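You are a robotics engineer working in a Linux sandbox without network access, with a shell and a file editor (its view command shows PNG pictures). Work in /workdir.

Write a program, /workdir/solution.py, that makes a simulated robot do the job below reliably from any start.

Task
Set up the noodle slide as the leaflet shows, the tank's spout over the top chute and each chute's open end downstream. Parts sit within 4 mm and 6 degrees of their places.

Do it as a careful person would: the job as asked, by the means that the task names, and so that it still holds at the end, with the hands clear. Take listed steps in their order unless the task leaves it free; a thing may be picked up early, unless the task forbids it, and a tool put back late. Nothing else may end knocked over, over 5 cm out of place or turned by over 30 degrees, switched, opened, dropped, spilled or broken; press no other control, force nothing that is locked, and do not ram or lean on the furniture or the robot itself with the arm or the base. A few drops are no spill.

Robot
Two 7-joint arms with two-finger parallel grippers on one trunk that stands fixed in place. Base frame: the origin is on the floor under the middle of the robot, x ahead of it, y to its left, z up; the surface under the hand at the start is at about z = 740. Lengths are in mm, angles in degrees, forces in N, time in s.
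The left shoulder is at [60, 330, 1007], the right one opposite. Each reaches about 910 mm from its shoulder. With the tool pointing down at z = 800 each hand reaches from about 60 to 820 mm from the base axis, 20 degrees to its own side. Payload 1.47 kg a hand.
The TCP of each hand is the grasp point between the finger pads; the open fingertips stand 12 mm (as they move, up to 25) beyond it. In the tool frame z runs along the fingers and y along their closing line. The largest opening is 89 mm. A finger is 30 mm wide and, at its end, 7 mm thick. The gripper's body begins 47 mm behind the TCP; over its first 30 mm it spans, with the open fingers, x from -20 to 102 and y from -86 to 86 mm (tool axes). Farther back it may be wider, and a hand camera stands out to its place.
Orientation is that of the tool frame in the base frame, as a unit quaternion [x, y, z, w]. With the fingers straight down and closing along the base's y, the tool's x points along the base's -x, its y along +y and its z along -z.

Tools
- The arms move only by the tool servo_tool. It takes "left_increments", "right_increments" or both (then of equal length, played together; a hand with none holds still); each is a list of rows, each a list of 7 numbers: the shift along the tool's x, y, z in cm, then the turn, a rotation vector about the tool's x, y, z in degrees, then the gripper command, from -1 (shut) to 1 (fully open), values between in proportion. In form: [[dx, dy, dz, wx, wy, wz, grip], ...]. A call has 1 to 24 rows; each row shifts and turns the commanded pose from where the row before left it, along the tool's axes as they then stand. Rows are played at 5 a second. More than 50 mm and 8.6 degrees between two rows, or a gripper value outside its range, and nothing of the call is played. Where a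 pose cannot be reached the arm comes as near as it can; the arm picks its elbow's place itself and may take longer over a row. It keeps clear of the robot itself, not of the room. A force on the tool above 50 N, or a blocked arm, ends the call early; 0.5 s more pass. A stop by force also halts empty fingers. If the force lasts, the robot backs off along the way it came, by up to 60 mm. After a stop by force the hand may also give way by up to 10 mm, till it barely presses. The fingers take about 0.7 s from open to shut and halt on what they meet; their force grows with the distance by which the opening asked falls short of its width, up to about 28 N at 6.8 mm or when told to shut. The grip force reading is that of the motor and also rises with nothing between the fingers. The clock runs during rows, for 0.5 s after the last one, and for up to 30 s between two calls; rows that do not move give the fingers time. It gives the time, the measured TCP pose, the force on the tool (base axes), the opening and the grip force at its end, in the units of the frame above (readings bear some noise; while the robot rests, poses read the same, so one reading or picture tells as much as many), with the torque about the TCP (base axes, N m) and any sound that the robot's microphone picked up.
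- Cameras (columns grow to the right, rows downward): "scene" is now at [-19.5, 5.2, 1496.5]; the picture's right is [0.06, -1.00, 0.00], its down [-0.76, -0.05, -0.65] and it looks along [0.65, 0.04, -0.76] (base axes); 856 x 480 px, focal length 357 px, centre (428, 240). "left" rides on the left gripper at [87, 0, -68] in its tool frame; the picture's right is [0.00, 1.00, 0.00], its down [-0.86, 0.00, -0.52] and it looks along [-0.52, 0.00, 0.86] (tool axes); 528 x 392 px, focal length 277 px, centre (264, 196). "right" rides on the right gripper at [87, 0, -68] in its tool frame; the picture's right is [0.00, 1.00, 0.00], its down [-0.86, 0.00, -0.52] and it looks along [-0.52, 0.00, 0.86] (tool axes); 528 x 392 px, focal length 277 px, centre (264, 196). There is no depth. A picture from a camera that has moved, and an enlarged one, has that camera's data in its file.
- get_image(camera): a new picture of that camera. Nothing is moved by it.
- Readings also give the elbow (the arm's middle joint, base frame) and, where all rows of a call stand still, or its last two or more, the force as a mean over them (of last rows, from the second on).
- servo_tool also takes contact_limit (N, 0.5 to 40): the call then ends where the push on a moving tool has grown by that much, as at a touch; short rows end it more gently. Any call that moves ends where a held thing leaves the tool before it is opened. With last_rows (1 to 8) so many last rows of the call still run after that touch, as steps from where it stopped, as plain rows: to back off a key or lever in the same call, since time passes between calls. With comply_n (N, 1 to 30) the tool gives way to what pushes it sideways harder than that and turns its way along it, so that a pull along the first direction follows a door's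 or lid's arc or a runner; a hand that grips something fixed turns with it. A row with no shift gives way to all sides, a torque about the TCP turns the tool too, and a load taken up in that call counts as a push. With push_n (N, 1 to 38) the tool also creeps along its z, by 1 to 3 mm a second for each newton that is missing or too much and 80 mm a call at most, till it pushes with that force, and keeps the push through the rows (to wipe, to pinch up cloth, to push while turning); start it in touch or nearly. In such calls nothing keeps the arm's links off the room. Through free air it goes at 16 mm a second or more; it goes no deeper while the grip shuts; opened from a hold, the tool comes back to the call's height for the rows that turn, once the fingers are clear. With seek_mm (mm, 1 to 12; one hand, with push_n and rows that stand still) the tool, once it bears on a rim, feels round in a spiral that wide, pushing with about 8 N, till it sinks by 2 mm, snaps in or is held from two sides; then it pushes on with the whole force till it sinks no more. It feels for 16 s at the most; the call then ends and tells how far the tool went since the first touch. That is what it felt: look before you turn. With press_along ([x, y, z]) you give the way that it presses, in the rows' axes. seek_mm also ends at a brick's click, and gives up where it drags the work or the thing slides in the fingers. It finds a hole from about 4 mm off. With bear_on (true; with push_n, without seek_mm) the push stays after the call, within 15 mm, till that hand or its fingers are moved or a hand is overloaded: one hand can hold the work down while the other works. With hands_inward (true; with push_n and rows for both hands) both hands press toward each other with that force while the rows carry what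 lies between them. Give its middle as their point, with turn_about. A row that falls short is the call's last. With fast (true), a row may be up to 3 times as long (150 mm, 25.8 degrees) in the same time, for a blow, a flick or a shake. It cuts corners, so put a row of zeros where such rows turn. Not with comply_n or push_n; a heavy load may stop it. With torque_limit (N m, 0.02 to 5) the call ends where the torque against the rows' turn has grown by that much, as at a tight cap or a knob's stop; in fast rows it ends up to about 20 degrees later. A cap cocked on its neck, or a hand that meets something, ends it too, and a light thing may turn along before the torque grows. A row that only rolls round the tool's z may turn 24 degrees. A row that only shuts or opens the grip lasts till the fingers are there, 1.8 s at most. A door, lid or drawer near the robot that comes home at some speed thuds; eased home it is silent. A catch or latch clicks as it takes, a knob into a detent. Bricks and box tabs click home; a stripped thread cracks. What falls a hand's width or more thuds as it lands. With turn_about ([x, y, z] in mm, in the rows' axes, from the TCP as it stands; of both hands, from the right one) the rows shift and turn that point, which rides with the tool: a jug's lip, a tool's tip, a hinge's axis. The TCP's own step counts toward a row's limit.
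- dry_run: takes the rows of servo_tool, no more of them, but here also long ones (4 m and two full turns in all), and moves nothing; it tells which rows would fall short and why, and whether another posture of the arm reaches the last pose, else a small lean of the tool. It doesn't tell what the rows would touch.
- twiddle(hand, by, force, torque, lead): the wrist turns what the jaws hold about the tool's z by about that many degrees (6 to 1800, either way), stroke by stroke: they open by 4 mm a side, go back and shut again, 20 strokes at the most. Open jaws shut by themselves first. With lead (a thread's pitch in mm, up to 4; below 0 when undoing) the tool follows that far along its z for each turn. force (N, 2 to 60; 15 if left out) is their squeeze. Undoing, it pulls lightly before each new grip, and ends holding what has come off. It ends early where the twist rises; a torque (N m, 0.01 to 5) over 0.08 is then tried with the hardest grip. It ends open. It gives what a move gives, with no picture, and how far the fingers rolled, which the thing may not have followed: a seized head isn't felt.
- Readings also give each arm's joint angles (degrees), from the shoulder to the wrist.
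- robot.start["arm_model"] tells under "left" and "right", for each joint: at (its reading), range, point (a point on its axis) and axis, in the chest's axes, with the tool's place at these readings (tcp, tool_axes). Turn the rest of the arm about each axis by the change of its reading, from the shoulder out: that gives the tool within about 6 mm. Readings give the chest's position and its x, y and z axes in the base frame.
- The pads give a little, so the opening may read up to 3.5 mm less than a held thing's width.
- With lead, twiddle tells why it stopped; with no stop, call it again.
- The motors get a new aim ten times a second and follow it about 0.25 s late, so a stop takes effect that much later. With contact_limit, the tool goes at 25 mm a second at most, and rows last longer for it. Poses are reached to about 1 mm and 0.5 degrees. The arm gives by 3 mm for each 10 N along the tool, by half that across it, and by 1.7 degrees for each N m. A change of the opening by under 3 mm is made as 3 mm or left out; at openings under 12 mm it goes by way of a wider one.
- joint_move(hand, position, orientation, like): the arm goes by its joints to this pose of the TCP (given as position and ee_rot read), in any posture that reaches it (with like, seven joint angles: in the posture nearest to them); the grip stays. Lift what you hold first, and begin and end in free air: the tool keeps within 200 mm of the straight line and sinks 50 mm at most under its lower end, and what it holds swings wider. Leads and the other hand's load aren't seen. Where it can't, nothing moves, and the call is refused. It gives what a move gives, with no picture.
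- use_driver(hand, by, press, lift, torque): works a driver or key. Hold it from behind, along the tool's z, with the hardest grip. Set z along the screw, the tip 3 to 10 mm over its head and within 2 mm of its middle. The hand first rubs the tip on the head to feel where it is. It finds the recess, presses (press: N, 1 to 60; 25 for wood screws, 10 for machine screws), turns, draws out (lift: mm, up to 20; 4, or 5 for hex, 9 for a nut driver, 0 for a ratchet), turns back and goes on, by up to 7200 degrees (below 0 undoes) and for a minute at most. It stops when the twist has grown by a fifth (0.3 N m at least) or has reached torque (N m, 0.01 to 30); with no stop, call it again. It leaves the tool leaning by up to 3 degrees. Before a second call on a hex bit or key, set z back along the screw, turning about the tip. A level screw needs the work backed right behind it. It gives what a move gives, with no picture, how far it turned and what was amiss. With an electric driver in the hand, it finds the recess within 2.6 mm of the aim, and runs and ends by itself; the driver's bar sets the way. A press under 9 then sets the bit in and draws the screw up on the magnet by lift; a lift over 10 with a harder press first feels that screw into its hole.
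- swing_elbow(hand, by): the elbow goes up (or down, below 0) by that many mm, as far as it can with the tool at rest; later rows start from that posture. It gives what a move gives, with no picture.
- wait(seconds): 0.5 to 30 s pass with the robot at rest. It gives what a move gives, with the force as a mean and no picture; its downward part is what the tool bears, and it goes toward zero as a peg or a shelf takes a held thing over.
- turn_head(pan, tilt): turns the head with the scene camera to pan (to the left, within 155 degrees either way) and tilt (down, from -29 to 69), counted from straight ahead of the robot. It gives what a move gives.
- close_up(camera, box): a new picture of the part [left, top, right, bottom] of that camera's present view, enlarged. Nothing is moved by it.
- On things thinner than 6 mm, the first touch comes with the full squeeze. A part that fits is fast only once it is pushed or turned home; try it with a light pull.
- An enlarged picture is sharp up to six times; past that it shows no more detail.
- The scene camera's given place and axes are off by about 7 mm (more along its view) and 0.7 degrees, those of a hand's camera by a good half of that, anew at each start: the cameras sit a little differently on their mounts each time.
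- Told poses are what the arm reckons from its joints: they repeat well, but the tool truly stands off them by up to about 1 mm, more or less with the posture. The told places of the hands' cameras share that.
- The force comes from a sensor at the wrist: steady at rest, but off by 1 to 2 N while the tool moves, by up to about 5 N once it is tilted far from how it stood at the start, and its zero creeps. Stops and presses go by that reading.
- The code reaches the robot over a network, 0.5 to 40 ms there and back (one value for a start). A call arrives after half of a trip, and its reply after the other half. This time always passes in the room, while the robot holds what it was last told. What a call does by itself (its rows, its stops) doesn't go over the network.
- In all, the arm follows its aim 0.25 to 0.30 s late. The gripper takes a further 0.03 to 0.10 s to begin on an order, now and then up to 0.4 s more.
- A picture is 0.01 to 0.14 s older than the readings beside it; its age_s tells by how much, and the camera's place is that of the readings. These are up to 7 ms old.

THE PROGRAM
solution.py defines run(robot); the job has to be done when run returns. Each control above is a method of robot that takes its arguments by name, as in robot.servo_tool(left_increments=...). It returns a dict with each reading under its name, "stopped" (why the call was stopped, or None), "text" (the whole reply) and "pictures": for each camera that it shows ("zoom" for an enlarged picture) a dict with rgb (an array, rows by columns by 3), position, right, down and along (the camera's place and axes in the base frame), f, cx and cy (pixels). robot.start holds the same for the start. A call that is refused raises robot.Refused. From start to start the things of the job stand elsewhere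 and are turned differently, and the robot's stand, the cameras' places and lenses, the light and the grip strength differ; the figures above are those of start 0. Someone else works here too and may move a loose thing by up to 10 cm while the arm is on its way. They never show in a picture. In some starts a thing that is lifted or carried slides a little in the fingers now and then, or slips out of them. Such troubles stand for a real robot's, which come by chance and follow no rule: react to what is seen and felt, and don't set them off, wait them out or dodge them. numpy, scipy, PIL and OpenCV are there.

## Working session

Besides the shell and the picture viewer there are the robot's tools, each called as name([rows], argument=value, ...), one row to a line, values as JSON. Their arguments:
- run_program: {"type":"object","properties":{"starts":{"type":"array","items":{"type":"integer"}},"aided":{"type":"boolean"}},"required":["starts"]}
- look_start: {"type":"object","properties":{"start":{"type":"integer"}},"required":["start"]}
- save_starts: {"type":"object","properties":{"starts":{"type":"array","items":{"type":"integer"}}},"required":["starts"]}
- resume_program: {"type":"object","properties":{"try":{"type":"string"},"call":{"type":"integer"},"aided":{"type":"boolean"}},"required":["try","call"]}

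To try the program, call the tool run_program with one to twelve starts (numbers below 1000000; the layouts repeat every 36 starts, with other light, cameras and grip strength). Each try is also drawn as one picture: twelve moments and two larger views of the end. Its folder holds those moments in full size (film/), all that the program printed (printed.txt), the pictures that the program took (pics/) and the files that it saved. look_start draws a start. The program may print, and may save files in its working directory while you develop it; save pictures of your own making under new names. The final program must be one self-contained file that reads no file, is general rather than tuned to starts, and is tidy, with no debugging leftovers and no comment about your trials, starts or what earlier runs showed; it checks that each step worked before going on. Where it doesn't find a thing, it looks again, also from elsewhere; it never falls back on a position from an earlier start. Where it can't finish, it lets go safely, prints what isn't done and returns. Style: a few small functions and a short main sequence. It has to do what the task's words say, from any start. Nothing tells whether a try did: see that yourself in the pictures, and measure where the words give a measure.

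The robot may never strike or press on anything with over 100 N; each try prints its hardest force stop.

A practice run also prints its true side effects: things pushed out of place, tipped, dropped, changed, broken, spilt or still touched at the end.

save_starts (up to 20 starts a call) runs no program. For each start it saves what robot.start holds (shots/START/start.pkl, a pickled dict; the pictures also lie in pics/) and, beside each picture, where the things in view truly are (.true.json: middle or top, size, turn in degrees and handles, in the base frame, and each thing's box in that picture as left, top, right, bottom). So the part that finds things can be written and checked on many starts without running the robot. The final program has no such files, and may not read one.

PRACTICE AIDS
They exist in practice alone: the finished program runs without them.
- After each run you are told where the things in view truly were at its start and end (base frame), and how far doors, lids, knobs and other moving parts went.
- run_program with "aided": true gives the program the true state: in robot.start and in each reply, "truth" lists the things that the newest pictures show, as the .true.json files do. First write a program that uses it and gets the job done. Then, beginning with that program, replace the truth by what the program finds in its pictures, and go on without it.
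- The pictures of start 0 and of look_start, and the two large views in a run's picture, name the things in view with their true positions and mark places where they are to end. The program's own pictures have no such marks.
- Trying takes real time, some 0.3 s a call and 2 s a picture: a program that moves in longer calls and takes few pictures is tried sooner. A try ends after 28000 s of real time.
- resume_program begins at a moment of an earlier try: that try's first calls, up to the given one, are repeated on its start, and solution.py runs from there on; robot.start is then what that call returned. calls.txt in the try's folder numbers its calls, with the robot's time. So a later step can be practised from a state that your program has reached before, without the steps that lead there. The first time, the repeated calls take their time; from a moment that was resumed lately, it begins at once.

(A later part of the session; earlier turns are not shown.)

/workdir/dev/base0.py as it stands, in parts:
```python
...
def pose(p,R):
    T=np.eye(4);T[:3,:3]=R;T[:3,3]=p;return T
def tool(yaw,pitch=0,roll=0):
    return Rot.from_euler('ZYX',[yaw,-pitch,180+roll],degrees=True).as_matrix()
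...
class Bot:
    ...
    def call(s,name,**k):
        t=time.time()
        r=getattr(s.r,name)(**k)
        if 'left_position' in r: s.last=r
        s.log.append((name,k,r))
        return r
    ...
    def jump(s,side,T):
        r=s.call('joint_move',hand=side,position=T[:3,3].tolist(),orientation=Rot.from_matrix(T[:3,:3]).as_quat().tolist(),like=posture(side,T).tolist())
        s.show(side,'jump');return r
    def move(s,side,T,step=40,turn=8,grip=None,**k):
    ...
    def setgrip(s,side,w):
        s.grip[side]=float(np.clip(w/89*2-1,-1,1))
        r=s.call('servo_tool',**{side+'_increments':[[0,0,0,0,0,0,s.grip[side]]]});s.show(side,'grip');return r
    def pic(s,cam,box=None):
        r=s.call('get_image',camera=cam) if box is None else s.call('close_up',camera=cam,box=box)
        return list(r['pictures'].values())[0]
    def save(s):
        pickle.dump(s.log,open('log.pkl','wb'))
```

run_program(starts=[0])

```text
start 0: the program ran to its end; ended at 28 s after 17 calls; force stops 0; side effects: none; picture: runs/004_start0/film.png
truly, at the start (base frame, mm): noodle slide board middle [580.0, 82.0, 754.0], turned -82.0 degrees; short bamboo post middle [706.0, -416.0, 784.0], turned 63.0 degrees; short bamboo post middle [751.0, -139.0, 784.0], turned 142.0 degrees; medium bamboo post middle [635.0, -306.0, 812.0], turned -95.0 degrees; medium bamboo post middle [631.0, -356.0, 812.0], turned -95.0 degrees; long bamboo post middle [693.0, -236.0, 834.0], turned -95.0 degrees; long bamboo post middle [689.0, -286.0, 834.0], turned -95.0 degrees; longest bamboo post middle [685.0, -336.0, 855.0], turned -95.0 degrees; long bamboo chute middle [778.0, 443.0, 766.0], turned -77.0 degrees; short bamboo chute middle [536.0, 504.0,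 765.0], turned -94.0 degrees; long bamboo chute middle [447.0, 436.0, 766.0], turned 88.0 degrees; catch pail middle [539.0, -235.0, 762.0], turned -89.0 degrees; woven strainer middle [528.0, -423.0, 760.0], turned 7.0 degrees; dipping cup middle [437.0, -181.0, 765.0], turned 80.0 degrees; dipping cup middle [425.0, -284.0, 765.0], turned 149.0 degrees; bamboo water tank middle [643.0, 546.0, 775.0], turned 40.0 degrees
truly, at the end (base frame, mm): noodle slide board middle [580.0, 82.0, 754.0], turned -82.0 degrees; short bamboo post middle [706.0, -416.0, 784.0], turned 63.0 degrees; short bamboo post middle [751.0, -139.0, 784.0], turned 142.0 degrees; medium bamboo post middle [635.0, -306.0, 812.0], turned -95.0 degrees; medium bamboo post middle [631.0, -356.0, 812.0], turned -95.0 degrees; long bamboo post middle [693.0, -236.0, 834.0], turned -95.0 degrees; long bamboo post middle [689.0, -286.0, 834.0], turned -95.0 degrees; longest bamboo post middle [685.0, -336.0, 855.0], turned -95.0 degrees; long bamboo chute middle [778.0, 443.0, 766.0], turned -77.0 degrees; short bamboo chute middle [536.0, 504.0, 765.0], turned -94.0 degrees; long bamboo chute middle [447.0, 436.0, 766.0], turned 88.0 degrees; catch pail middle [539.0, -235.0, 762.0], turned -89.0 degrees; woven strainer middle [528.0, -423.0, 760.0], turned 7.0 degrees; dipping cup middle [437.0, -181.0, 765.0], turned 80.0 degrees; dipping cup middle [425.0, -284.0, 765.0], turned 149.0 degrees; bamboo water tank middle [643.0, 546.0, 775.0], turned 40.0 degrees
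 pan, tilt: [3.6, 49.6]
jump t 11.1 right [229.1, -680.2, 1150.0] q [-63.2, -15.1, -0.9, 102.5, 0.0, 92.6, 0.1] elb [47.9, -307.0, 1304.2] F [-0.3, 0.1, 0.1] w 88.8 0.0 None
t: 11.1
left_position: [230.1, 679.8, 1150.0]
left_ee_rot: [0.848, 0.531, 0.001, 0.0]
left_ft_force: [0.4, -0.1, -0.1]
left_torque: [0.02, 0.08, 0.0]
left_gripper_width: 88.8
left_grasp_force: 0.1
left_joint angles: [-63.1, -15.1, -0.8, 102.5, -0.2, 92.6, 0.3]
left_elbow: [48.0, 307.3, 1304.0]
right_position: [229.1, -680.2, 1150.0]
right_ee_rot: [0.847, -0.531, 0.001, -0.001]
right_ft_force: [-0.3, 0.1, 0.1]
right_torque: [-0.01, -0.04, 0.01]
right_gripper_width: 88.8
right_grasp_force: 0.0
right_joint angles: [-63.2, -15.1, -0.9, 102.5, 0.0, 92.6, 0.1]
right_elbow: [47.9, -307.0, 1304.2]
chest position: [0.1, 0.0, 1007.1]
chest axes: [[1.0, 0.0, 0.0], [0.0, 1.0, 0.0], [0.0, 0.0, 1.0]]
head pan, tilt: [3.6, 49.6]
real 15.866528749465942
real 3.5243542194366455
   err [-2.   0.5 -1.5] [ 0.   -0.    0.13] []
move t 16.9 left [518.0, 82.5, 1101.5] q [-18.8, 14.9, 56.3, 83.4, -12.3, 88.3, 8.8] elb [172.1, 322.0, 1282.9] F [0.2, 0.0, 0.0] w 88.8 0.0 None
   err [0.42 0.79 0.1 ] [ 0.   -0.    0.13] []
move t 19.0 left [520.0, 81.1, 959.9] q [-21.3, 17.3, 55.6, 104.8, -15.6, 66.0, 11.4] elb [184.0, 332.1, 1278.0] F [0.2, 0.2, 0.1] w 88.8 0.1 None
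   err [0.6  0.08 0.2 ] [ 0.    0.   -0.14] []
move t 20.7 left [520.6, 82.1, 1099.8] q [-13.4, 13.9, 49.3, 83.0, -10.5, 87.9, 52.6] elb [170.0, 314.9, 1283.1] F [0.4, -0.1, 0.4] w 88.8 0.1 None
   err [-0.62  0.11  0.4 ] [ 0.41 -0.02 -0.1 ] []
move t 22.5 left [519.8, 81.4, 959.6] q [-11.8, 14.5, 44.3, 104.7, -10.9, 65.7, 98.3] elb [175.0, 316.9, 1281.0] F [0.1, -0.1, 0.2] w 88.8 0.0 None
   err [-1.04 -0.01 -1.  ] [0.02 0.41 0.07] []
move t 26.4 left [519.7, 83.0, 1101.0] q [-25.3, 17.9, 65.4, 83.4, -16.1, 88.6, -33.7] elb [181.2, 334.1, 1279.1] F [-0.1, -0.4, 0.0] w 88.8 0.1 None
   err [ 0.73  0.52 -0.5 ] [-0.26 -0.02  0.31] []
move t 28.2 left [519.2, 81.6, 960.5] q [-32.3, 25.4, 70.9, 104.1, -25.7, 69.3, -71.8] elb [206.1, 363.1, 1263.9] F [-0.1, 0.1, 0.1] w 88.8 0.1 None
real 20.999573469161987
{'stopped': None, 'text': 'left hand would fall short: row 2, 3 (row 2: the arm is stretched; short by 146.0 mm and 0.0 degrees; no clear posture reaches the last pose from here)', 'left hand would fall short': 'row 2, 3 (row 2: the arm is stretched; short by 146.0 mm and 0.0 degrees; no clear posture reaches the last pose from here)', 'pictures': {}}
```

```bash
cd /workdir; ls runs/004_start0 runs/004_start0/pics; head -3 runs/004_start0/printed.txt; grep -E "^(jump|move)" runs/004_start0/printed.txt | head -4; cat > dev/mont.py <<'EOF'
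import sys
from PIL import Image
def mont(files,out,cols=2,scale=1.0):
    ims=[Image.open(f).convert('RGB') if isinstance(f,str) else Image.fromarray(f) for f in files]
    ims=[i.resize((int(i.width*scale),int(i.height*scale)),Image.LANCZOS) for i in ims]
    w=max(i.width for i in ims);h=max(i.height for i in ims)
    W=Image.new('RGB',(w*cols,h*((len(ims)+cols-1)//cols)))
    for j,im in enumerate(ims):W.paste(im,((j%cols)*w,(j//cols)*h))
    W.save(out)
if __name__=='__main__':
    mont(sys.argv[4:],sys.argv[1],int(sys.argv[2]),float(sys.argv[3]))
EOF
python3 dev/mont.py pics/a.png 2 1 $(ls runs/004_start0/pics/*.png | grep -v 000_)
```

```text
runs/004_start0:
calls.txt
film
film.png
log.pkl
pics
printed.txt
solution.py

runs/004_start0/pics:
000_left.json
000_left.png
000_right.json
000_right.png
000_scene.json
000_scene.png
008_scene.json
008_scene.png
012_left.json
012_left.png
015_left.json
015_left.png
019_left.json
019_left.png
020_scene.json
020_scene.png
   err [ 0.1  0.2 -0.9] [ 0.11 -0.11  0.  ] []
move t 1.7 left [563.0, 338.7, 1180.9] q [125.4, -37.8, -84.2, 65.4, -41.3, 112.6, -155.9] elb [204.0, 443.1, 1242.0] F [0.3, -0.4, -0.2] w 88.8 0.1 None
t: 1.7
move t 1.7 left [563.0, 338.7, 1180.9] q [125.4, -37.8, -84.2, 65.4, -41.3, 112.6, -155.9] elb [204.0, 443.1, 1242.0] F [0.3, -0.4, -0.2] w 88.8 0.1 None
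jump t 6.1 left [230.1, 680.1, 1149.6] q [-63.2, -15.0, -0.8, 102.5, -0.2, 92.6, 0.3] elb [48.1, 308.1, 1304.0] F [0.1, 0.2, 0.2] w 88.8 0.0 None
move t 7.5 right [437.8, -149.1, 1179.5] q [83.4, -12.6, -48.7, 89.9, -9.5, 98.3, -146.0] elb [96.0, -364.1, 1300.8] F [-0.8, -0.2, -0.4] w 88.8 0.0 None
jump t 11.1 right [229.1, -680.2, 1150.0] q [-63.2, -15.1, -0.9, 102.5, 0.0, 92.6, 0.1] elb [47.9, -307.0, 1304.2] F [-0.3, 0.1, 0.1] w 88.8 0.0 None
```

View /workdir/pics/a.png

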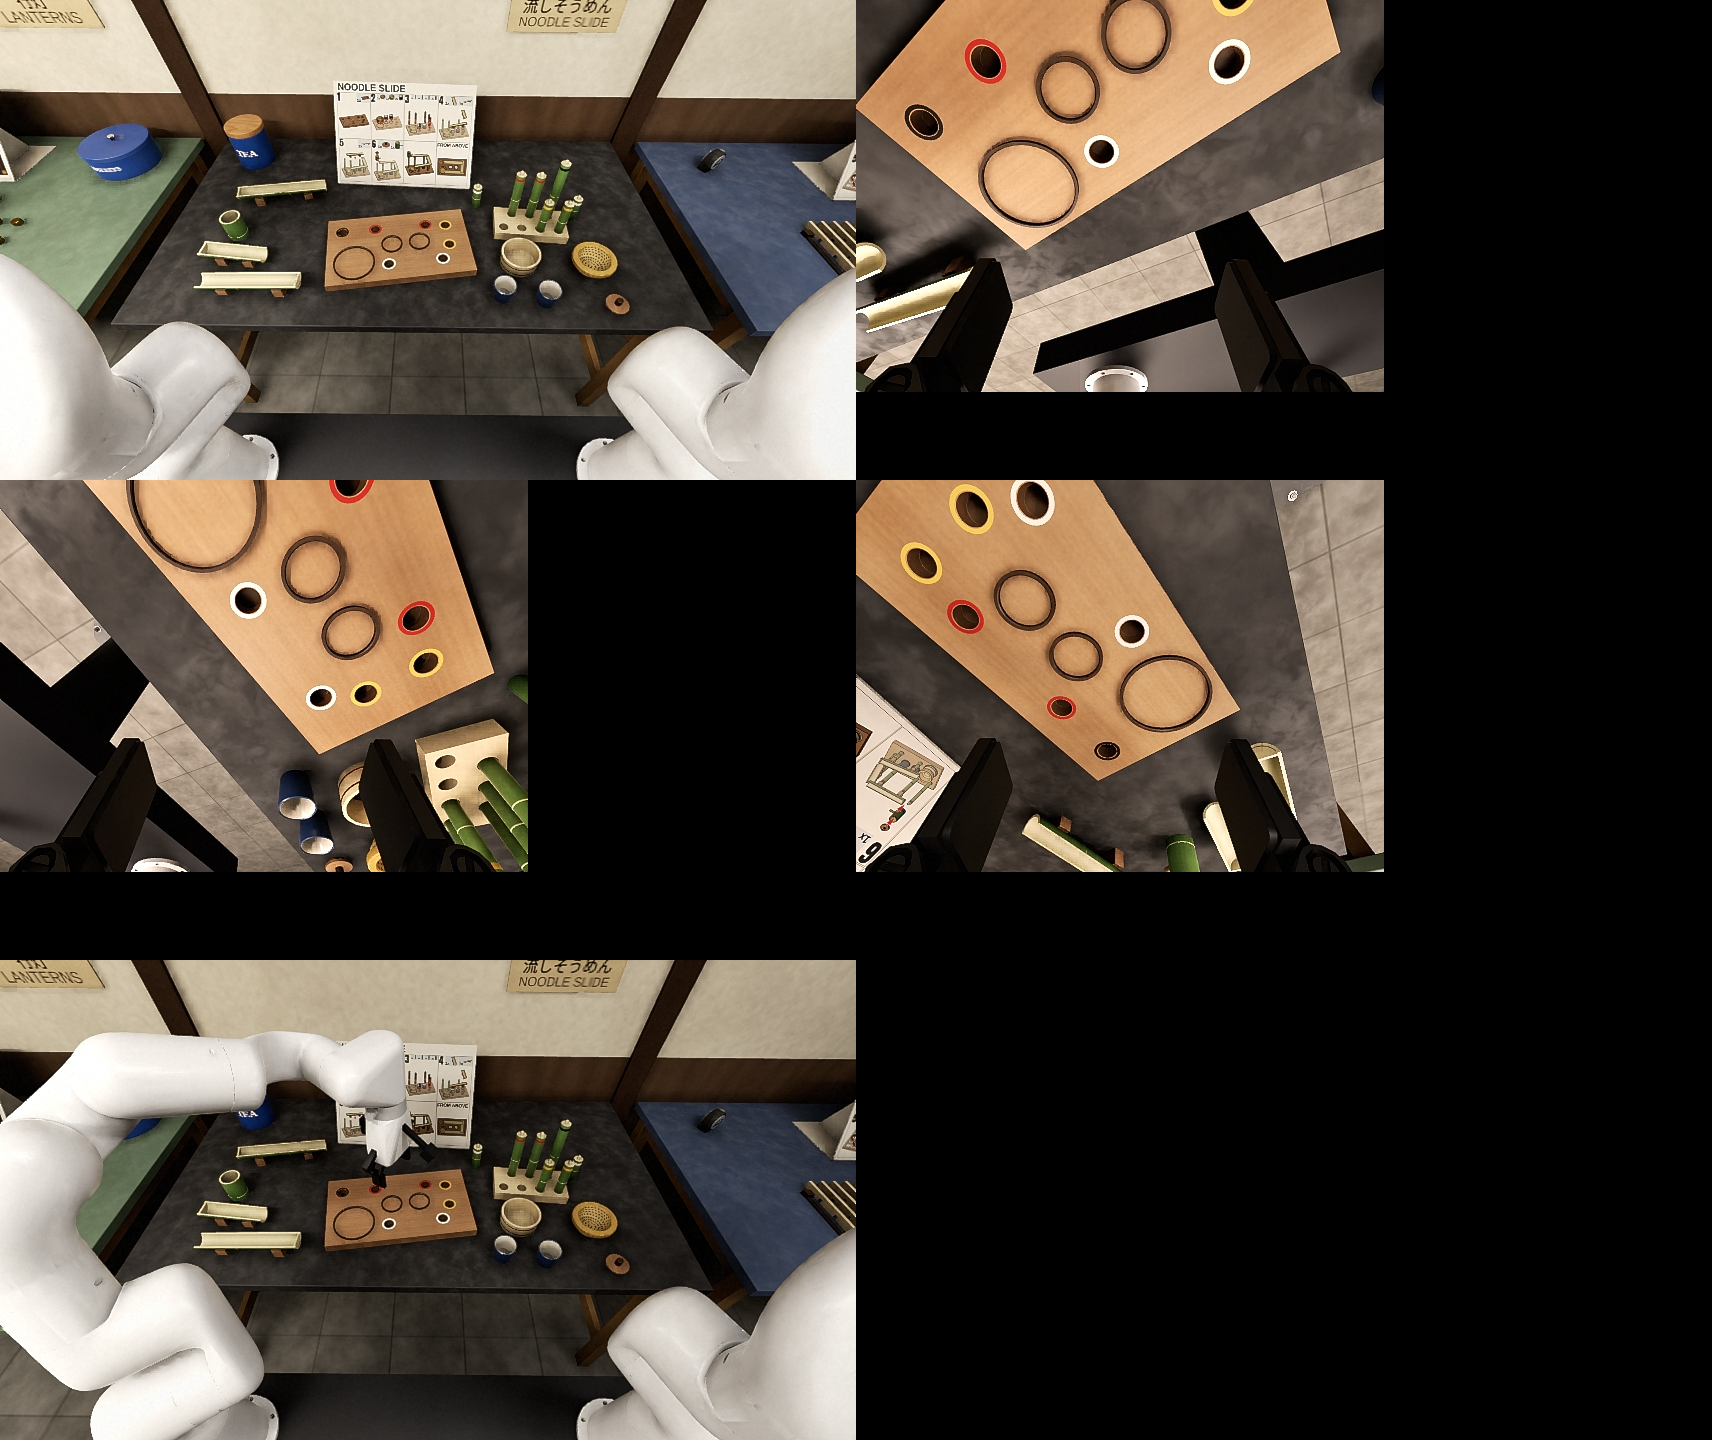

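```bash
cd /workdir/dev; cat >> base0.py <<'EOF'
def proj(c,P):
    d=np.asarray(P,float)-c['position'];z=d@c['along']
    return np.stack([c['cx']+c['f']*(d@c['right'])/z,c['cy']+c['f']*(d@c['down'])/z],-1)
CAM=np.array([87,0,-68.]);ALONG=np.array([-0.5186,0,0.855])
def aim(target,dist,yaw,pitch=0):
    R=tool(yaw,pitch);return pose(np.array(target,float)-R@(CAM+ALONG*dist),R)
def park(b):
    for side,sg in (('left',1),('right',-1)):
        T=b.T(side);T[2,3]=1180;b.move(side,T)
        b.jump(side,pose([230,sg*680,1150],tool(sg*64)))
    b.call('turn_head',pan=0,tilt=50)
def zoom_at(b,cam,c,P,h):
    u,v=proj(c,P);H,W=c['rgb'].shape[:2];w=h*W/H
    u=np.clip(u,w/2,W-w/2);v=np.clip(v,h/2,H-h/2)
    return b.pic(cam,[int(u-w/2),int(v-h/2),int(u+w/2),int(v+h/2)])
EOF
cat > ex2.py <<'EOF'
def run(robot):
    b=Bot(robot);park(b)
    c=b.pic('scene')
    for P in [[580,82,764],[670,-300,840],[530,-330,760],[430,-300,760],[490,470,770],[700,480,770],[850,50,850]]:
        zoom_at(b,'scene',c,P,90 if P[0]<800 else 130)
    # gripper against the scene camera
    b.move('right',pose([400,-300,1150],tool(0,0)))
    b.move('right',pose([450,0,1200],tool(0,0)))
    b.move('right',pose([420,0,1200],tool(0,-30)))
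    for w in (89,44,0):
        b.setgrip('right',w);zoom_at(b,'scene',c,b.T('right')[:3,3]-70*b.T('right')[:3,2],200);b.pic('right')
    b.setgrip('right',89)
    b.move('right',pose([420,0,1200],tool(90,0,-30)))
    zoom_at(b,'scene',c,b.T('right')[:3,3]-70*b.T('right')[:3,2],200)
    b.move('right',pose([400,-300,1150],tool(0,0)))
    def view(side,P,d,yaw,pitch=0,z=200,hi=1080):
        T=aim(P,d,yaw,pitch);U=T.copy();U[2,3]=hi
        A=b.T(side);A[2,3]=hi;b.move(side,A);b.move(side,U);b.move(side,T);b.call('wait',seconds=0.5)
        c=b.pic(side);zoom_at(b,side,c,P,z)
    view('right',[539,-235,770],200,20,-20)
    view('right',[528,-423,765],200,-20,-20)
    view('right',[425,-284,770],170,0,-20,160)
    view('right',[375,-420,750],150,0,-20,160)
    view('right',[375,-420,750],170,-90,20,160)
    view('right',[640,-330,880],190,120,10,260)
    view('right',[685,-336,955],150,120,10,100,1100)
    view('right',[706,-416,800],200,-110,0,200)
    A=b.T('right');A[2,3]=1150;b.move('right',A)
    b.jump('right',pose([230,-680,1150],tool(-64)))
    view('left',[643,546,780],170,40,0,220)
    view('left',[643,546,780],190,130,-20,220)
    view('left',[536,504,780],200,0,-25,240)
    view('left',[447,436,780],230,0,-25,280)
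    b.save()
EOF
cat base0.py ex2.py > ../solution.py; python3 - <<'EOF'
import pickle,numpy as np
L=pickle.load(open('/workdir/runs/004_start0/log.pkl','rb'))
c=[r['pictures']['scene'] for n,k,r in L if r.get('pictures') and 'scene' in r['pictures']][0]
def back(u,v,z):
    d=c['along']+c['right']*(u-c['cx'])/c['f']+c['down']*(v-c['cy'])/c['f']
    return c['position']+d*(z-c['position'][2])/d[2]
print(back(617,304,746),back(338,184,740),back(470,190,740),back(112,323,740),back(713,334,740),back(205,140,740),back(627,140,740),back(250,163,740))
EOF
```

```text
[ 410.62161377 -449.62595576  746.        ] [846.02396665 287.78172346 740.        ] [ 818.42951599 -130.08308911  740.        ] [362.44875971 731.41699317 740.        ] [ 337.32355556 -644.43924206  740.        ] [1083.95666107  807.08891984  740.        ] [1086.24246223 -716.77852143  740.        ] [951.97174798 602.00679724 740.        ]
```

```bash
cd /workdir/dev; sed -i 's/\[375,-420,750\]/[410,-450,750]/g' ex2.py; cat base0.py ex2.py > ../solution.py
```

```text
(no output)
```

run_program(starts=[0])

```text
start 0: the program ran to its end; ended at 114 s after 103 calls; force stops 0; side effects: none; picture: runs/005_start0/film.png
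truly, at the start (base frame, mm): noodle slide board middle [580.0, 82.0, 754.0], turned -82.0 degrees; short bamboo post middle [706.0, -416.0, 784.0], turned 63.0 degrees; short bamboo post middle [751.0, -139.0, 784.0], turned 142.0 degrees; medium bamboo post middle [635.0, -306.0, 812.0], turned -95.0 degrees; medium bamboo post middle [631.0, -356.0, 812.0], turned -95.0 degrees; long bamboo post middle [693.0, -236.0, 834.0], turned -95.0 degrees; long bamboo post middle [689.0, -286.0, 834.0], turned -95.0 degrees; longest bamboo post middle [685.0, -336.0, 855.0], turned -95.0 degrees; long bamboo chute middle [778.0, 443.0, 766.0], turned -77.0 degrees; short bamboo chute middle [536.0, 504.0, 765.0], turned -94.0 degrees; long bamboo chute middle [447.0, 436.0, 766.0], turned 88.0 degrees; catch pail middle [539.0, -235.0, 762.0], turned -89.0 degrees; woven strainer middle [528.0, -423.0, 760.0], turned 7.0 degrees; dipping cup middle [437.0, -181.0, 765.0], turned 80.0 degrees; dipping cup middle [425.0, -284.0, 765.0], turned 149.0 degrees; bamboo water tank middle [643.0, 546.0, 775.0], turned 40.0 degrees
truly, at the end (base frame, mm): noodle slide board middle [580.0, 82.0, 754.0], turned -82.0 degrees; short bamboo post middle [706.0, -416.0, 784.0], turned 63.0 degrees; short bamboo post middle [751.0, -139.0, 784.0], turned 142.0 degrees; medium bamboo post middle [635.0, -306.0, 812.0], turned -95.0 degrees; medium bamboo post middle [631.0, -356.0, 812.0], turned -95.0 degrees; long bamboo post middle [693.0, -236.0, 834.0], turned -95.0 degrees; long bamboo post middle [689.0, -286.0, 834.0], turned -95.0 degrees; longest bamboo post middle [685.0, -336.0, 855.0], turned -95.0 degrees; long bamboo chute middle [778.0, 443.0, 766.0], turned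 -77.0 degrees; short bamboo chute middle [536.0, 504.0, 765.0], turned -94.0 degrees; long bamboo chute middle [447.0, 436.0, 766.0], turned 88.0 degrees; catch pail middle [539.0, -235.0, 762.0], turned -89.0 degrees; woven strainer middle [528.0, -423.0, 760.0], turned 7.0 degrees; dipping cup middle [437.0, -181.0, 765.0], turned 80.0 degrees; dipping cup middle [425.0, -284.0, 765.0], turned 149.0 degrees; bamboo water tank middle [643.0, 546.0, 775.0], turned 40.0 degrees
149.7] q [-63.6, -15.0, -0.4, 102.4, -0.2, 92.7, -0.3] elb [49.0, -308.1, 1303.9] F [0.1, 0.4, -0.4] w 88.3 0.0 None
   err [-0.18  0.09 -0.4 ] [-0.  0.  0.] []
move t 87.3 left [230.0, 679.8, 1080.4] q [-62.5, -17.4, -1.3, 116.2, -0.4, 81.2, 0.4] elb [42.0, 297.0, 1301.9] F [-0.1, -0.2, 0.1] w 88.8 0.1 None
   err [-0.4   0.64  0.2 ] [-0.03 -0.25  0.12] []
move t 90.3 left [644.0, 546.0, 1079.8] q [-30.4, 37.6, 20.9, 47.0, -12.4, 97.4, 24.7] elb [257.2, 424.2, 1209.0] F [0.4, 0.1, -0.8] w 88.8 0.1 None
   err [ 1.04  0.02 -1.45] [-0.08  0.22  0.12] []
move t 92.0 left [644.7, 547.4, 858.8] q [-35.8, 37.3, 20.4, 85.0, -14.1, 59.9, 27.7] elb [246.0, 442.0, 1210.0] F [0.6, 0.0, 0.4] w 88.8 0.2 None
   err [0.1  0.35 0.4 ] [-0.15  0.07 -0.  ] []
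move t 95.0 left [644.7, 546.9, 1079.6] q [-30.1, 36.6, 19.4, 48.6, -11.4, 96.0, 24.3] elb [254.3, 422.0, 1213.0] F [-0.1, 0.0, 0.3] w 88.8 0.0 None
   err [ 0.17 -0.53 -0.27] [-0.09 -0.05 -0.13] []
move t 97.9 left [614.7, 578.9, 1080.2] q [-40.4, 24.4, 12.2, 69.7, 14.8, 82.7, 99.3] elb [194.9, 430.1, 1253.2] F [-0.2, -0.7, 0.5] w 88.8 0.1 None
   err [ 0.41  0.72 -0.35] [ 0.02  0.17 -0.05] []
move t 99.7 left [615.5, 579.9, 865.0] q [-40.9, 30.9, 13.0, 95.2, 16.4, 52.1, 90.3] elb [215.1, 448.0, 1232.0] F [-0.1, -0.5, 0.2] w 88.8 0.1 None
   err [ 0.06 -0.5   0.08] [-0.07  0.14 -0.09] []
move t 102.6 left [614.9, 579.4, 1079.9] q [-39.3, 24.6, 10.9, 69.3, 15.0, 83.0, 99.2] elb [196.9, 428.9, 1252.0] F [0.4, -0.6, 0.3] w 88.8 0.1 None
   err [ 12.92 -50.4   -5.69] [-33.44   1.83 -80.19] []
move t 104.4 left [608.8, 554.4, 1079.7] q [-33.9, 52.3, 17.2, 21.0, 6.1, 118.3, 67.6] elb [285.9, 464.0, 1146.9] F [-0.1, -0.3, 0.3] w 88.8 0.1 None
   err [-0.82  0.2   0.81] [ 0.22 -0.29 -0.05] []
move t 107.3 left [593.6, 503.8, 865.9] q [-30.1, 48.2, 25.4, 65.3, -22.4, 95.6, -5.4] elb [288.0, 436.0, 1167.0] F [0.4, 0.1, 0.1] w 88.8 0.0 None
   err [24.77  0.84 54.76] [-0.03  0.11 -0.11] []
move t 110.3 left [592.4, 503.5, 1019.9] q [-18.9, 56.8, 21.3, 21.6, -24.3, 127.5, -13.5] elb [322.9, 400.1, 1127.1] F [-0.1, 0.0, 0.0] w 88.8 0.1 None
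   err [-0.52 -0.    0.13] [0.   0.04 0.  ] []
move t 111.7 left [530.1, 436.0, 1080.1] q [-27.4, 27.8, 26.7, 62.2, -13.9, 117.5, -4.4] elb [228.8, 390.9, 1244.1] F [0.2, 0.5, 0.2] w 88.8 0.0 None
   err [-0.13 -0.2   0.01] [-0.09 -0.18  0.14] []
move t 113.4 left [530.5, 436.2, 883.0] q [-29.8, 29.3, 23.9, 92.5, -14.0, 86.1, -2.0] elb [231.1, 404.2, 1238.9] F [0.2, 0.2, -0.2] w 88.8 0.1 None
```

```bash
cd /workdir; ls runs/005_start0/pics/*.png | xargs -n1 basename | tr '\n' ' '; F=($(ls runs/005_start0/pics/*.png | grep -v 000_)); python3 dev/mont.py pics/a.png 2 0.9 ${F[@]:8:7}; python3 dev/mont.py pics/b.png 3 1 $(for i in 16 18 20 22 24 26 28 30 32; do echo ${F[$i]}; done);  python3 dev/mont.py pics/c.png 3 1 ${F[34]} ${F[36]} ${F[38]}
```

```text
000_left.png 000_right.png 000_scene.png 008_scene.png 009_zoom.png 010_zoom.png 011_zoom.png 012_zoom.png 013_zoom.png 014_zoom.png 015_zoom.png 021_zoom.png 022_right.png 024_zoom.png 025_right.png 028_zoom.png 029_right.png 032_zoom.png 040_right.png 041_zoom.png 047_right.png 048_zoom.png 054_right.png 055_zoom.png 061_right.png 062_zoom.png 068_right.png 069_zoom.png 076_right.png 077_zoom.png 082_right.png 083_zoom.png 089_right.png 090_zoom.png 099_left.png 100_zoom.png 106_left.png 107_zoom.png 113_left.png 114_zoom.png 120_left.png 121_zoom.png 
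```

View /workdir/pics/a.png

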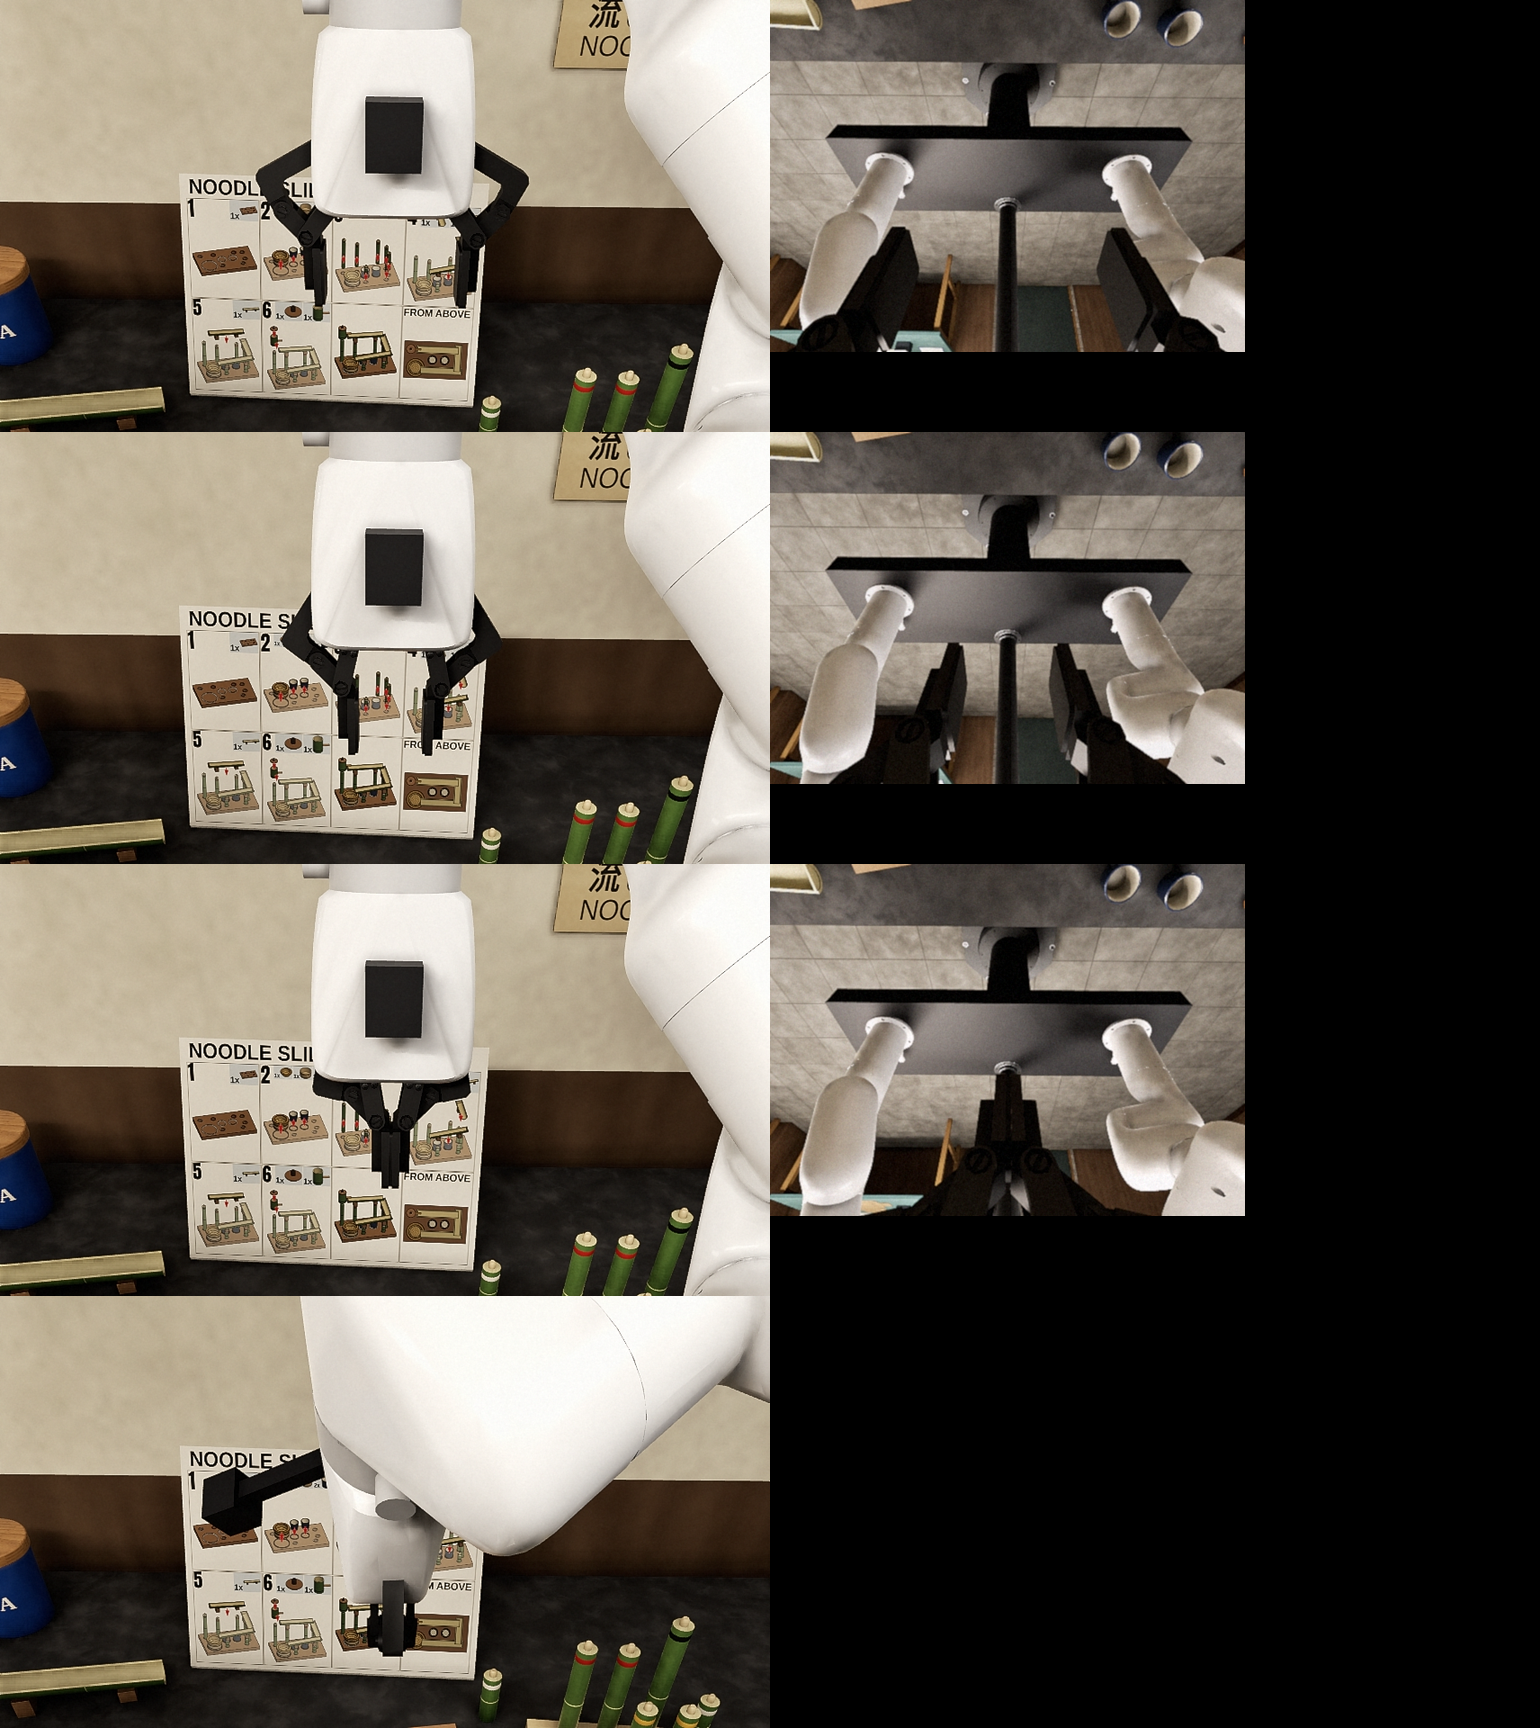

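View /workdir/pics/b.png

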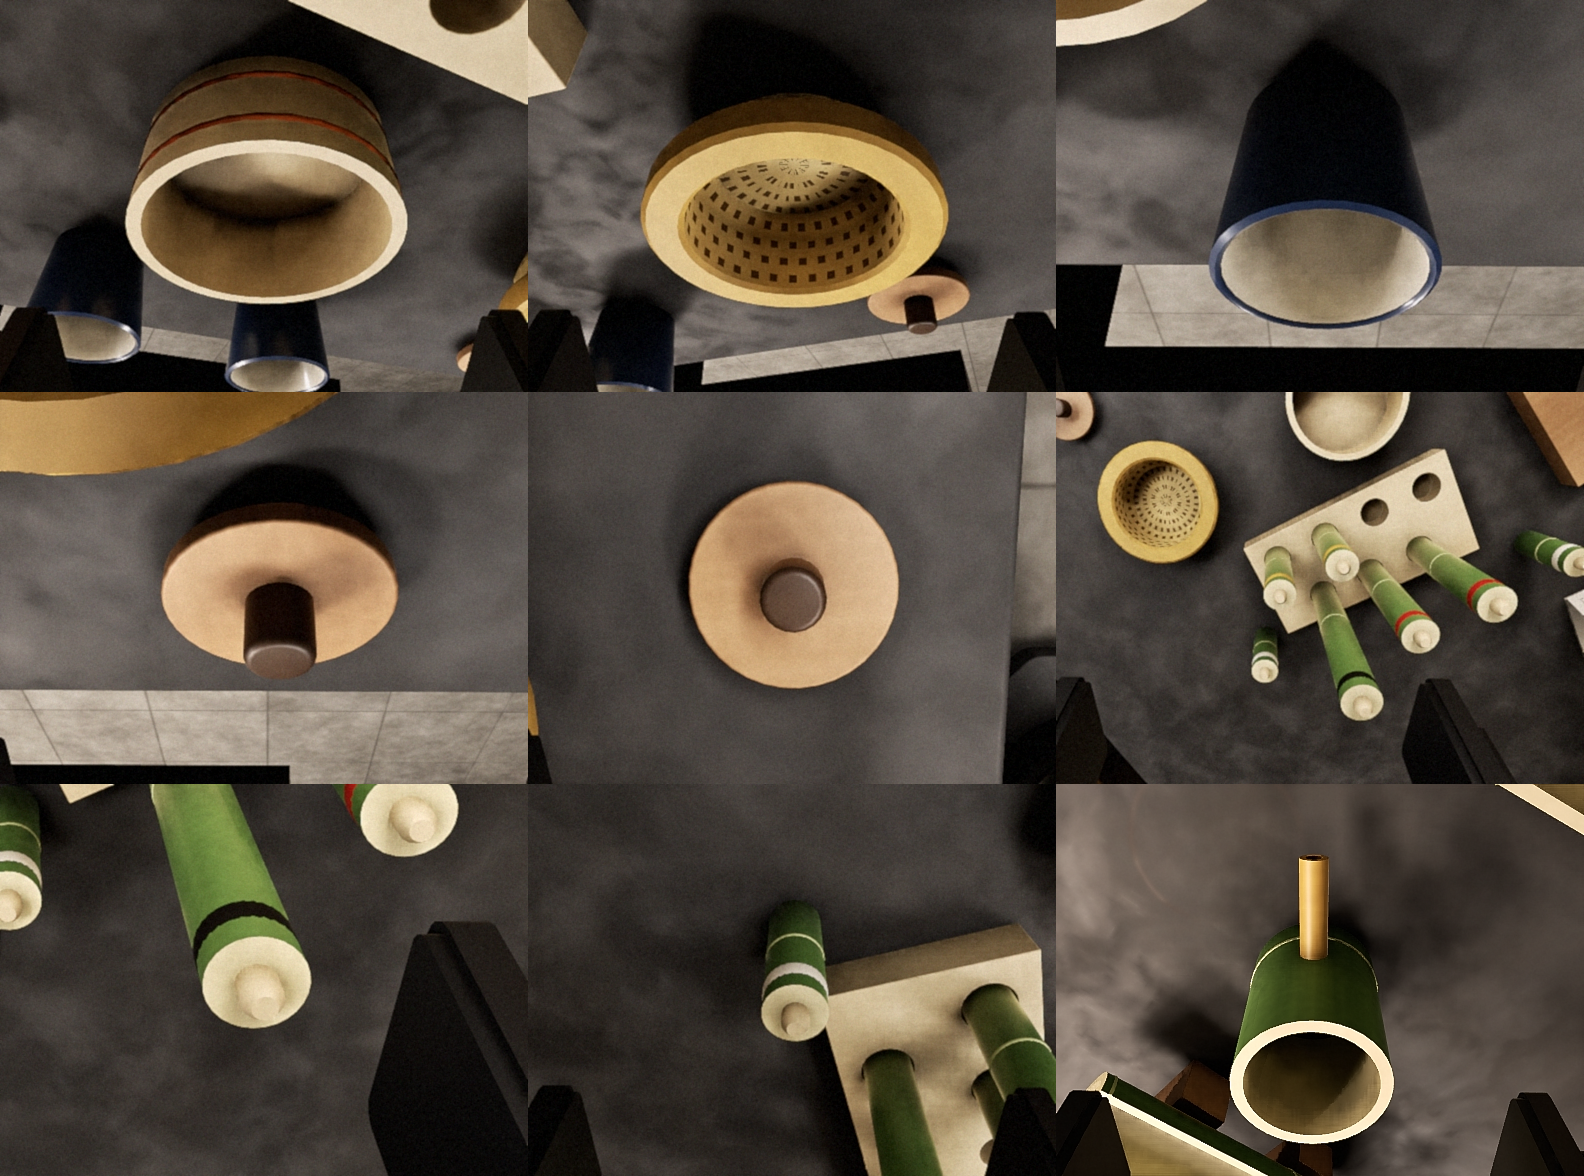

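View /workdir/pics/c.png

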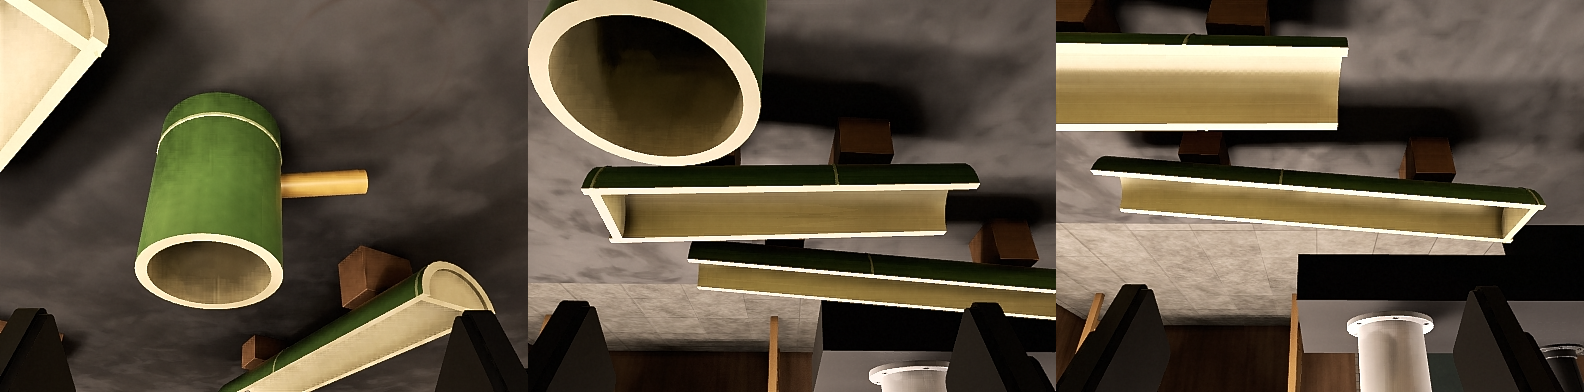

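```bash
cd /workdir/dev; cat > vis0.py <<'EOF'
import pickle, numpy as np, cv2
from scipy.spatial.transform import Rotation as Rot
np.set_printoptions(precision=2,suppress=True,linewidth=150)
def pose(p=(0,0,0),rv=(0,0,0)):
    T=np.eye(4);T[:3,:3]=cv2.Rodrigues(np.radians(np.array(rv,float)))[0];T[:3,3]=p;return T
def act(T,P): return np.asarray(P)@T[:3,:3].T+T[:3,3]
inv=np.linalg.inv
class View:
    def __init__(s,pic,cam,reply=None):
        s.rgb=pic['rgb'].astype(np.float32);s.cam=cam;s.f=pic['f'];s.c=np.array([pic['cx'],pic['cy']])-0.5
        s.T=np.eye(4);s.T[:3,:3]=Rot.from_matrix(np.c_[pic['right'],pic['down'],pic['along']]).as_matrix();s.T[:3,3]=pic['position'];s.reply=reply
        s.sm=cv2.GaussianBlur(s.rgb,(0,0),0.8)
    def project(s,P,T=None):
        Q=act(inv(s.T if T is None else T),P);return s.c+s.f*Q[...,:2]/Q[...,2:]
    def back(s,uv,z,T=None):
        T=s.T if T is None else T
        uv=np.array(uv,float);d=np.concatenate([(uv-s.c)/s.f,np.ones_like(uv[...,:1])],-1)@T[:3,:3].T
        return T[:3,3]+d*((z-T[2,3])/d[...,2:])
    def sample(s,uv):
        uv=uv.astype(np.float32);return cv2.remap(s.sm,uv[...,0],uv[...,1],cv2.INTER_LINEAR,borderMode=cv2.BORDER_REPLICATE)
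def load(run):
    L=pickle.load(open(f'/workdir/runs/{run}/log.pkl','rb'));V=[];last=None
    for n,k,r in L:
        if 'left_position' in r:last=r
        if n in('get_image','close_up'):V.append(View(list(r['pictures'].values())[0],k['camera'],last))
    return V
LUM=np.array([1,1,1])/3
def circle(c,r,sign=1,w=LUM,n=32,a0=0,a1=360):
    a=np.radians(a0+(a1-a0)*(np.arange(n)+.5)/n);u=np.c_[np.cos(a),np.sin(a),0*a];t=np.c_[-u[:,1],u[:,0],0*a]
    return np.c_[np.array(c)+r*u,t,-sign*u,np.tile(w,(n,1))]
def line(a,b,inside,w=LUM,n=12):
    a=np.array(a,float);b=np.array(b,float);k=(np.arange(n)[:,None]+.5)/n
    return np.c_[a+(b-a)*k,np.tile((b-a)/np.linalg.norm(b-a),(n,1)),np.tile(inside,(n,1)),np.tile(w,(n,1))]
def match(v,Tc,To,E,reach):
    uv=v.project(act(To,E[:,:3]),Tc);t=v.project(act(To,E[:,:3]+.1*E[:,3:6]),Tc)-uv;i=v.project(act(To,E[:,:3]+.1*E[:,6:9]),Tc)-uv
    n=np.c_[-t[:,1],t[:,0]];n/=np.linalg.norm(n,axis=1)[:,None]+1e-12;n*=np.sign((n*i).sum(1))[:,None]
    s=np.arange(-reach-1,reach+1.01,.5)
    prof=(v.sample(uv[:,None]+s[None,:,None]*n[:,None])*E[:,None,9:12]).sum(2)
    g=prof[:,2:]-prof[:,:-2];s=s[1:-1]
    k=np.argmax((g*np.exp(-.5*(s/reach)**2))[:,1:-1],1)+1;r=np.arange(len(k))
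    for _ in range(3):k=np.clip(k+(g[r,k+1]>g[r,k])*1-(g[r,k-1]>g[r,k])*1,1,len(s)-2)
    a,b,c=g[r,k-1],g[r,k],g[r,k+1]
    off=s[k]+.5*np.clip(.5*(a-c)/np.minimum(a-2*b+c,-1e-6),-1,1)
    H,W=v.rgb.shape[:2]
    ok=(b>4)&(b>=a)&(b>=c)&(uv[:,0]>3)&(uv[:,1]>3)&(uv[:,0]<W-4)&(uv[:,1]<H-4)&(act(inv(Tc)@To,E[:,:3])[:,2]>10)
    return uv+off[:,None]*n,n,ok
def fit(views,model,x0,sig,reaches=(12,8,5,3,2,2)):
    "model(x,i)->(Tc,To,E)"
    x=np.array(x0,float);sig=np.array(sig,float);x0=x.copy()
    for reach in reaches:
        M=[match(v,*model(x,i),reach) for i,v in enumerate(views)]
        def res(x):
            out=[]
            for i,(v,(q,n,ok)) in enumerate(zip(views,M)):
                Tc,To,E=model(x,i);out.append((((v.project(act(To,E[:,:3]),Tc)-q)*n).sum(1))[ok])
            return np.concatenate(out)
        for it in range(3):
            r=res(x);J=np.stack([(res(x+np.eye(len(x))[j]*1e-3)-r)/1e-3 for j in range(len(x))],1)
            w=1/(1+(r/(reach/4))**2)**2/.25
            H=J.T@(J*w[:,None])+np.diag(sig**-2.);x=x-np.linalg.solve(H,J.T@(w*r)+(x-x0)*sig**-2.)
    r=res(x);return x,np.sqrt(np.diag(inv(H))),r,M
def draw(v,Tc,To,E,M=None,k=1):
    im=cv2.resize(v.rgb.astype(np.uint8),None,fx=k,fy=k,interpolation=cv2.INTER_CUBIC)
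    for p in v.project(act(To,E[:,:3]),Tc):
        if abs(p).max()<5000:cv2.circle(im,tuple((((p+.5)*k-.5)*16).astype(int).tolist()),20,(0,255,255),-1,cv2.LINE_AA,4)
    return im
EOF
cat > g1.py <<'EOF'
from vis0 import *
from mont import mont
V4=load('004_start0');V5=load('005_start0')
v=V5[1]
# rough places from the first close-up
px=np.array([[69,102],[733,70],[805,381],[35,426]],np.float32);bd=np.array([[-190,110],[190,110],[190,-110],[-190,-110]],np.float32)
H=cv2.getPerspectiveTransform(px,bd)
pts=np.array([[135,160],[299,152],[551,139],[652,146],[669,244],[633,314],[360,329],[379,226],[518,219],[186,311]],np.float32)
C=cv2.perspectiveTransform(pts[None],H)[0];print(C)
RED=np.array([1,-1,0.]);YEL=np.array([.5,.5,-1]);
def board(g):
    c=g[:20].reshape(10,2);E=[]
    ws=[-LUM,RED,RED,YEL,YEL,LUM,LUM]
    for i in range(7):E.append(circle([*c[i],0],g[20+min(i,1)],1,ws[i]))
    for a,b,n in [((-190,110),(190,110),(0,-1)),((190,110),(190,-110),(-1,0)),((-190,-110),(190,-110),(0,1)),((-190,110),(-190,-110),(1,0))]:
        E.append(line([*a,0],[*b,0],[*n,0],n=30))
    for i in (7,8,9):
        E.append(circle([*c[i],g[26]],g[22+2*(i==9)],1,-LUM));E.append(circle([*c[i],g[26]],g[23+2*(i==9)],-1,-LUM))
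    for i in (3,4,5,6):E.append(circle([*c[i],0],g[27],-1,LUM))
    return np.vstack(E)
views=[V5[1],V5[0]]+V4[1:4]
def model(x,i):
    v=views[i];d=x[4:10] if v.cam=='scene' else x[10:16]
    return v.T@pose(d[:3],d[3:]),pose([580+x[0],82+x[1],764+x[2]],[0,0,-82+x[3]]),board(x[16:])
x0=np.r_[np.zeros(16),C.ravel(),18,18,31,27,56,52,2.5,13]
sig=np.r_[1,1,.1,.5,7,7,7,.7,.7,.7,4,4,4,.4,.4,.4,np.full(28,1e-3)]
x,s,r,M=fit(views,model,x0,sig,(40,30,20,12,8))
sig[16:]=3
x,s,r,M=fit(views,model,x,sig,(8,5,3,3,2,2))
print(x[:16]);print(x[16:36].reshape(10,2),x[36:]);print(np.median(abs(r)))
mont([draw(v,*model(x,i)) for i,v in enumerate(views) if i!=1],'../pics/a.png',2)
EOF
python3 g1.py
```

```text
[[-150.54   62.81]
 [ -60.55   62.64]
 [  79.58   62.92]
 [ 135.16   53.79]
 [ 134.65  -17.14]
 [ 109.61  -62.22]
 [ -30.5   -62.04]
 [ -18.37    5.99]
 [  56.16    5.76]
 [-119.12  -44.27]]
[ -0.42   0.64  -0.01   0.9    5.55   5.22 -10.21   0.45  -0.54  -1.03   1.1   -4.59  -2.81  -0.04   0.43  -1.01]
[[-150.23   62.52]
 [ -60.2    62.55]
 [  80.14   62.43]
 [ 135.14   53.24]
 [ 135.14  -16.8 ]
 [ 110.1   -61.7 ]
 [ -29.93  -61.69]
 [ -17.96    2.74]
 [  56.18    2.58]
 [-118.06  -47.47]] [17.36 17.51 29.33 23.69 54.11 48.12  1.93 12.67]
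0.27874132842992216
```

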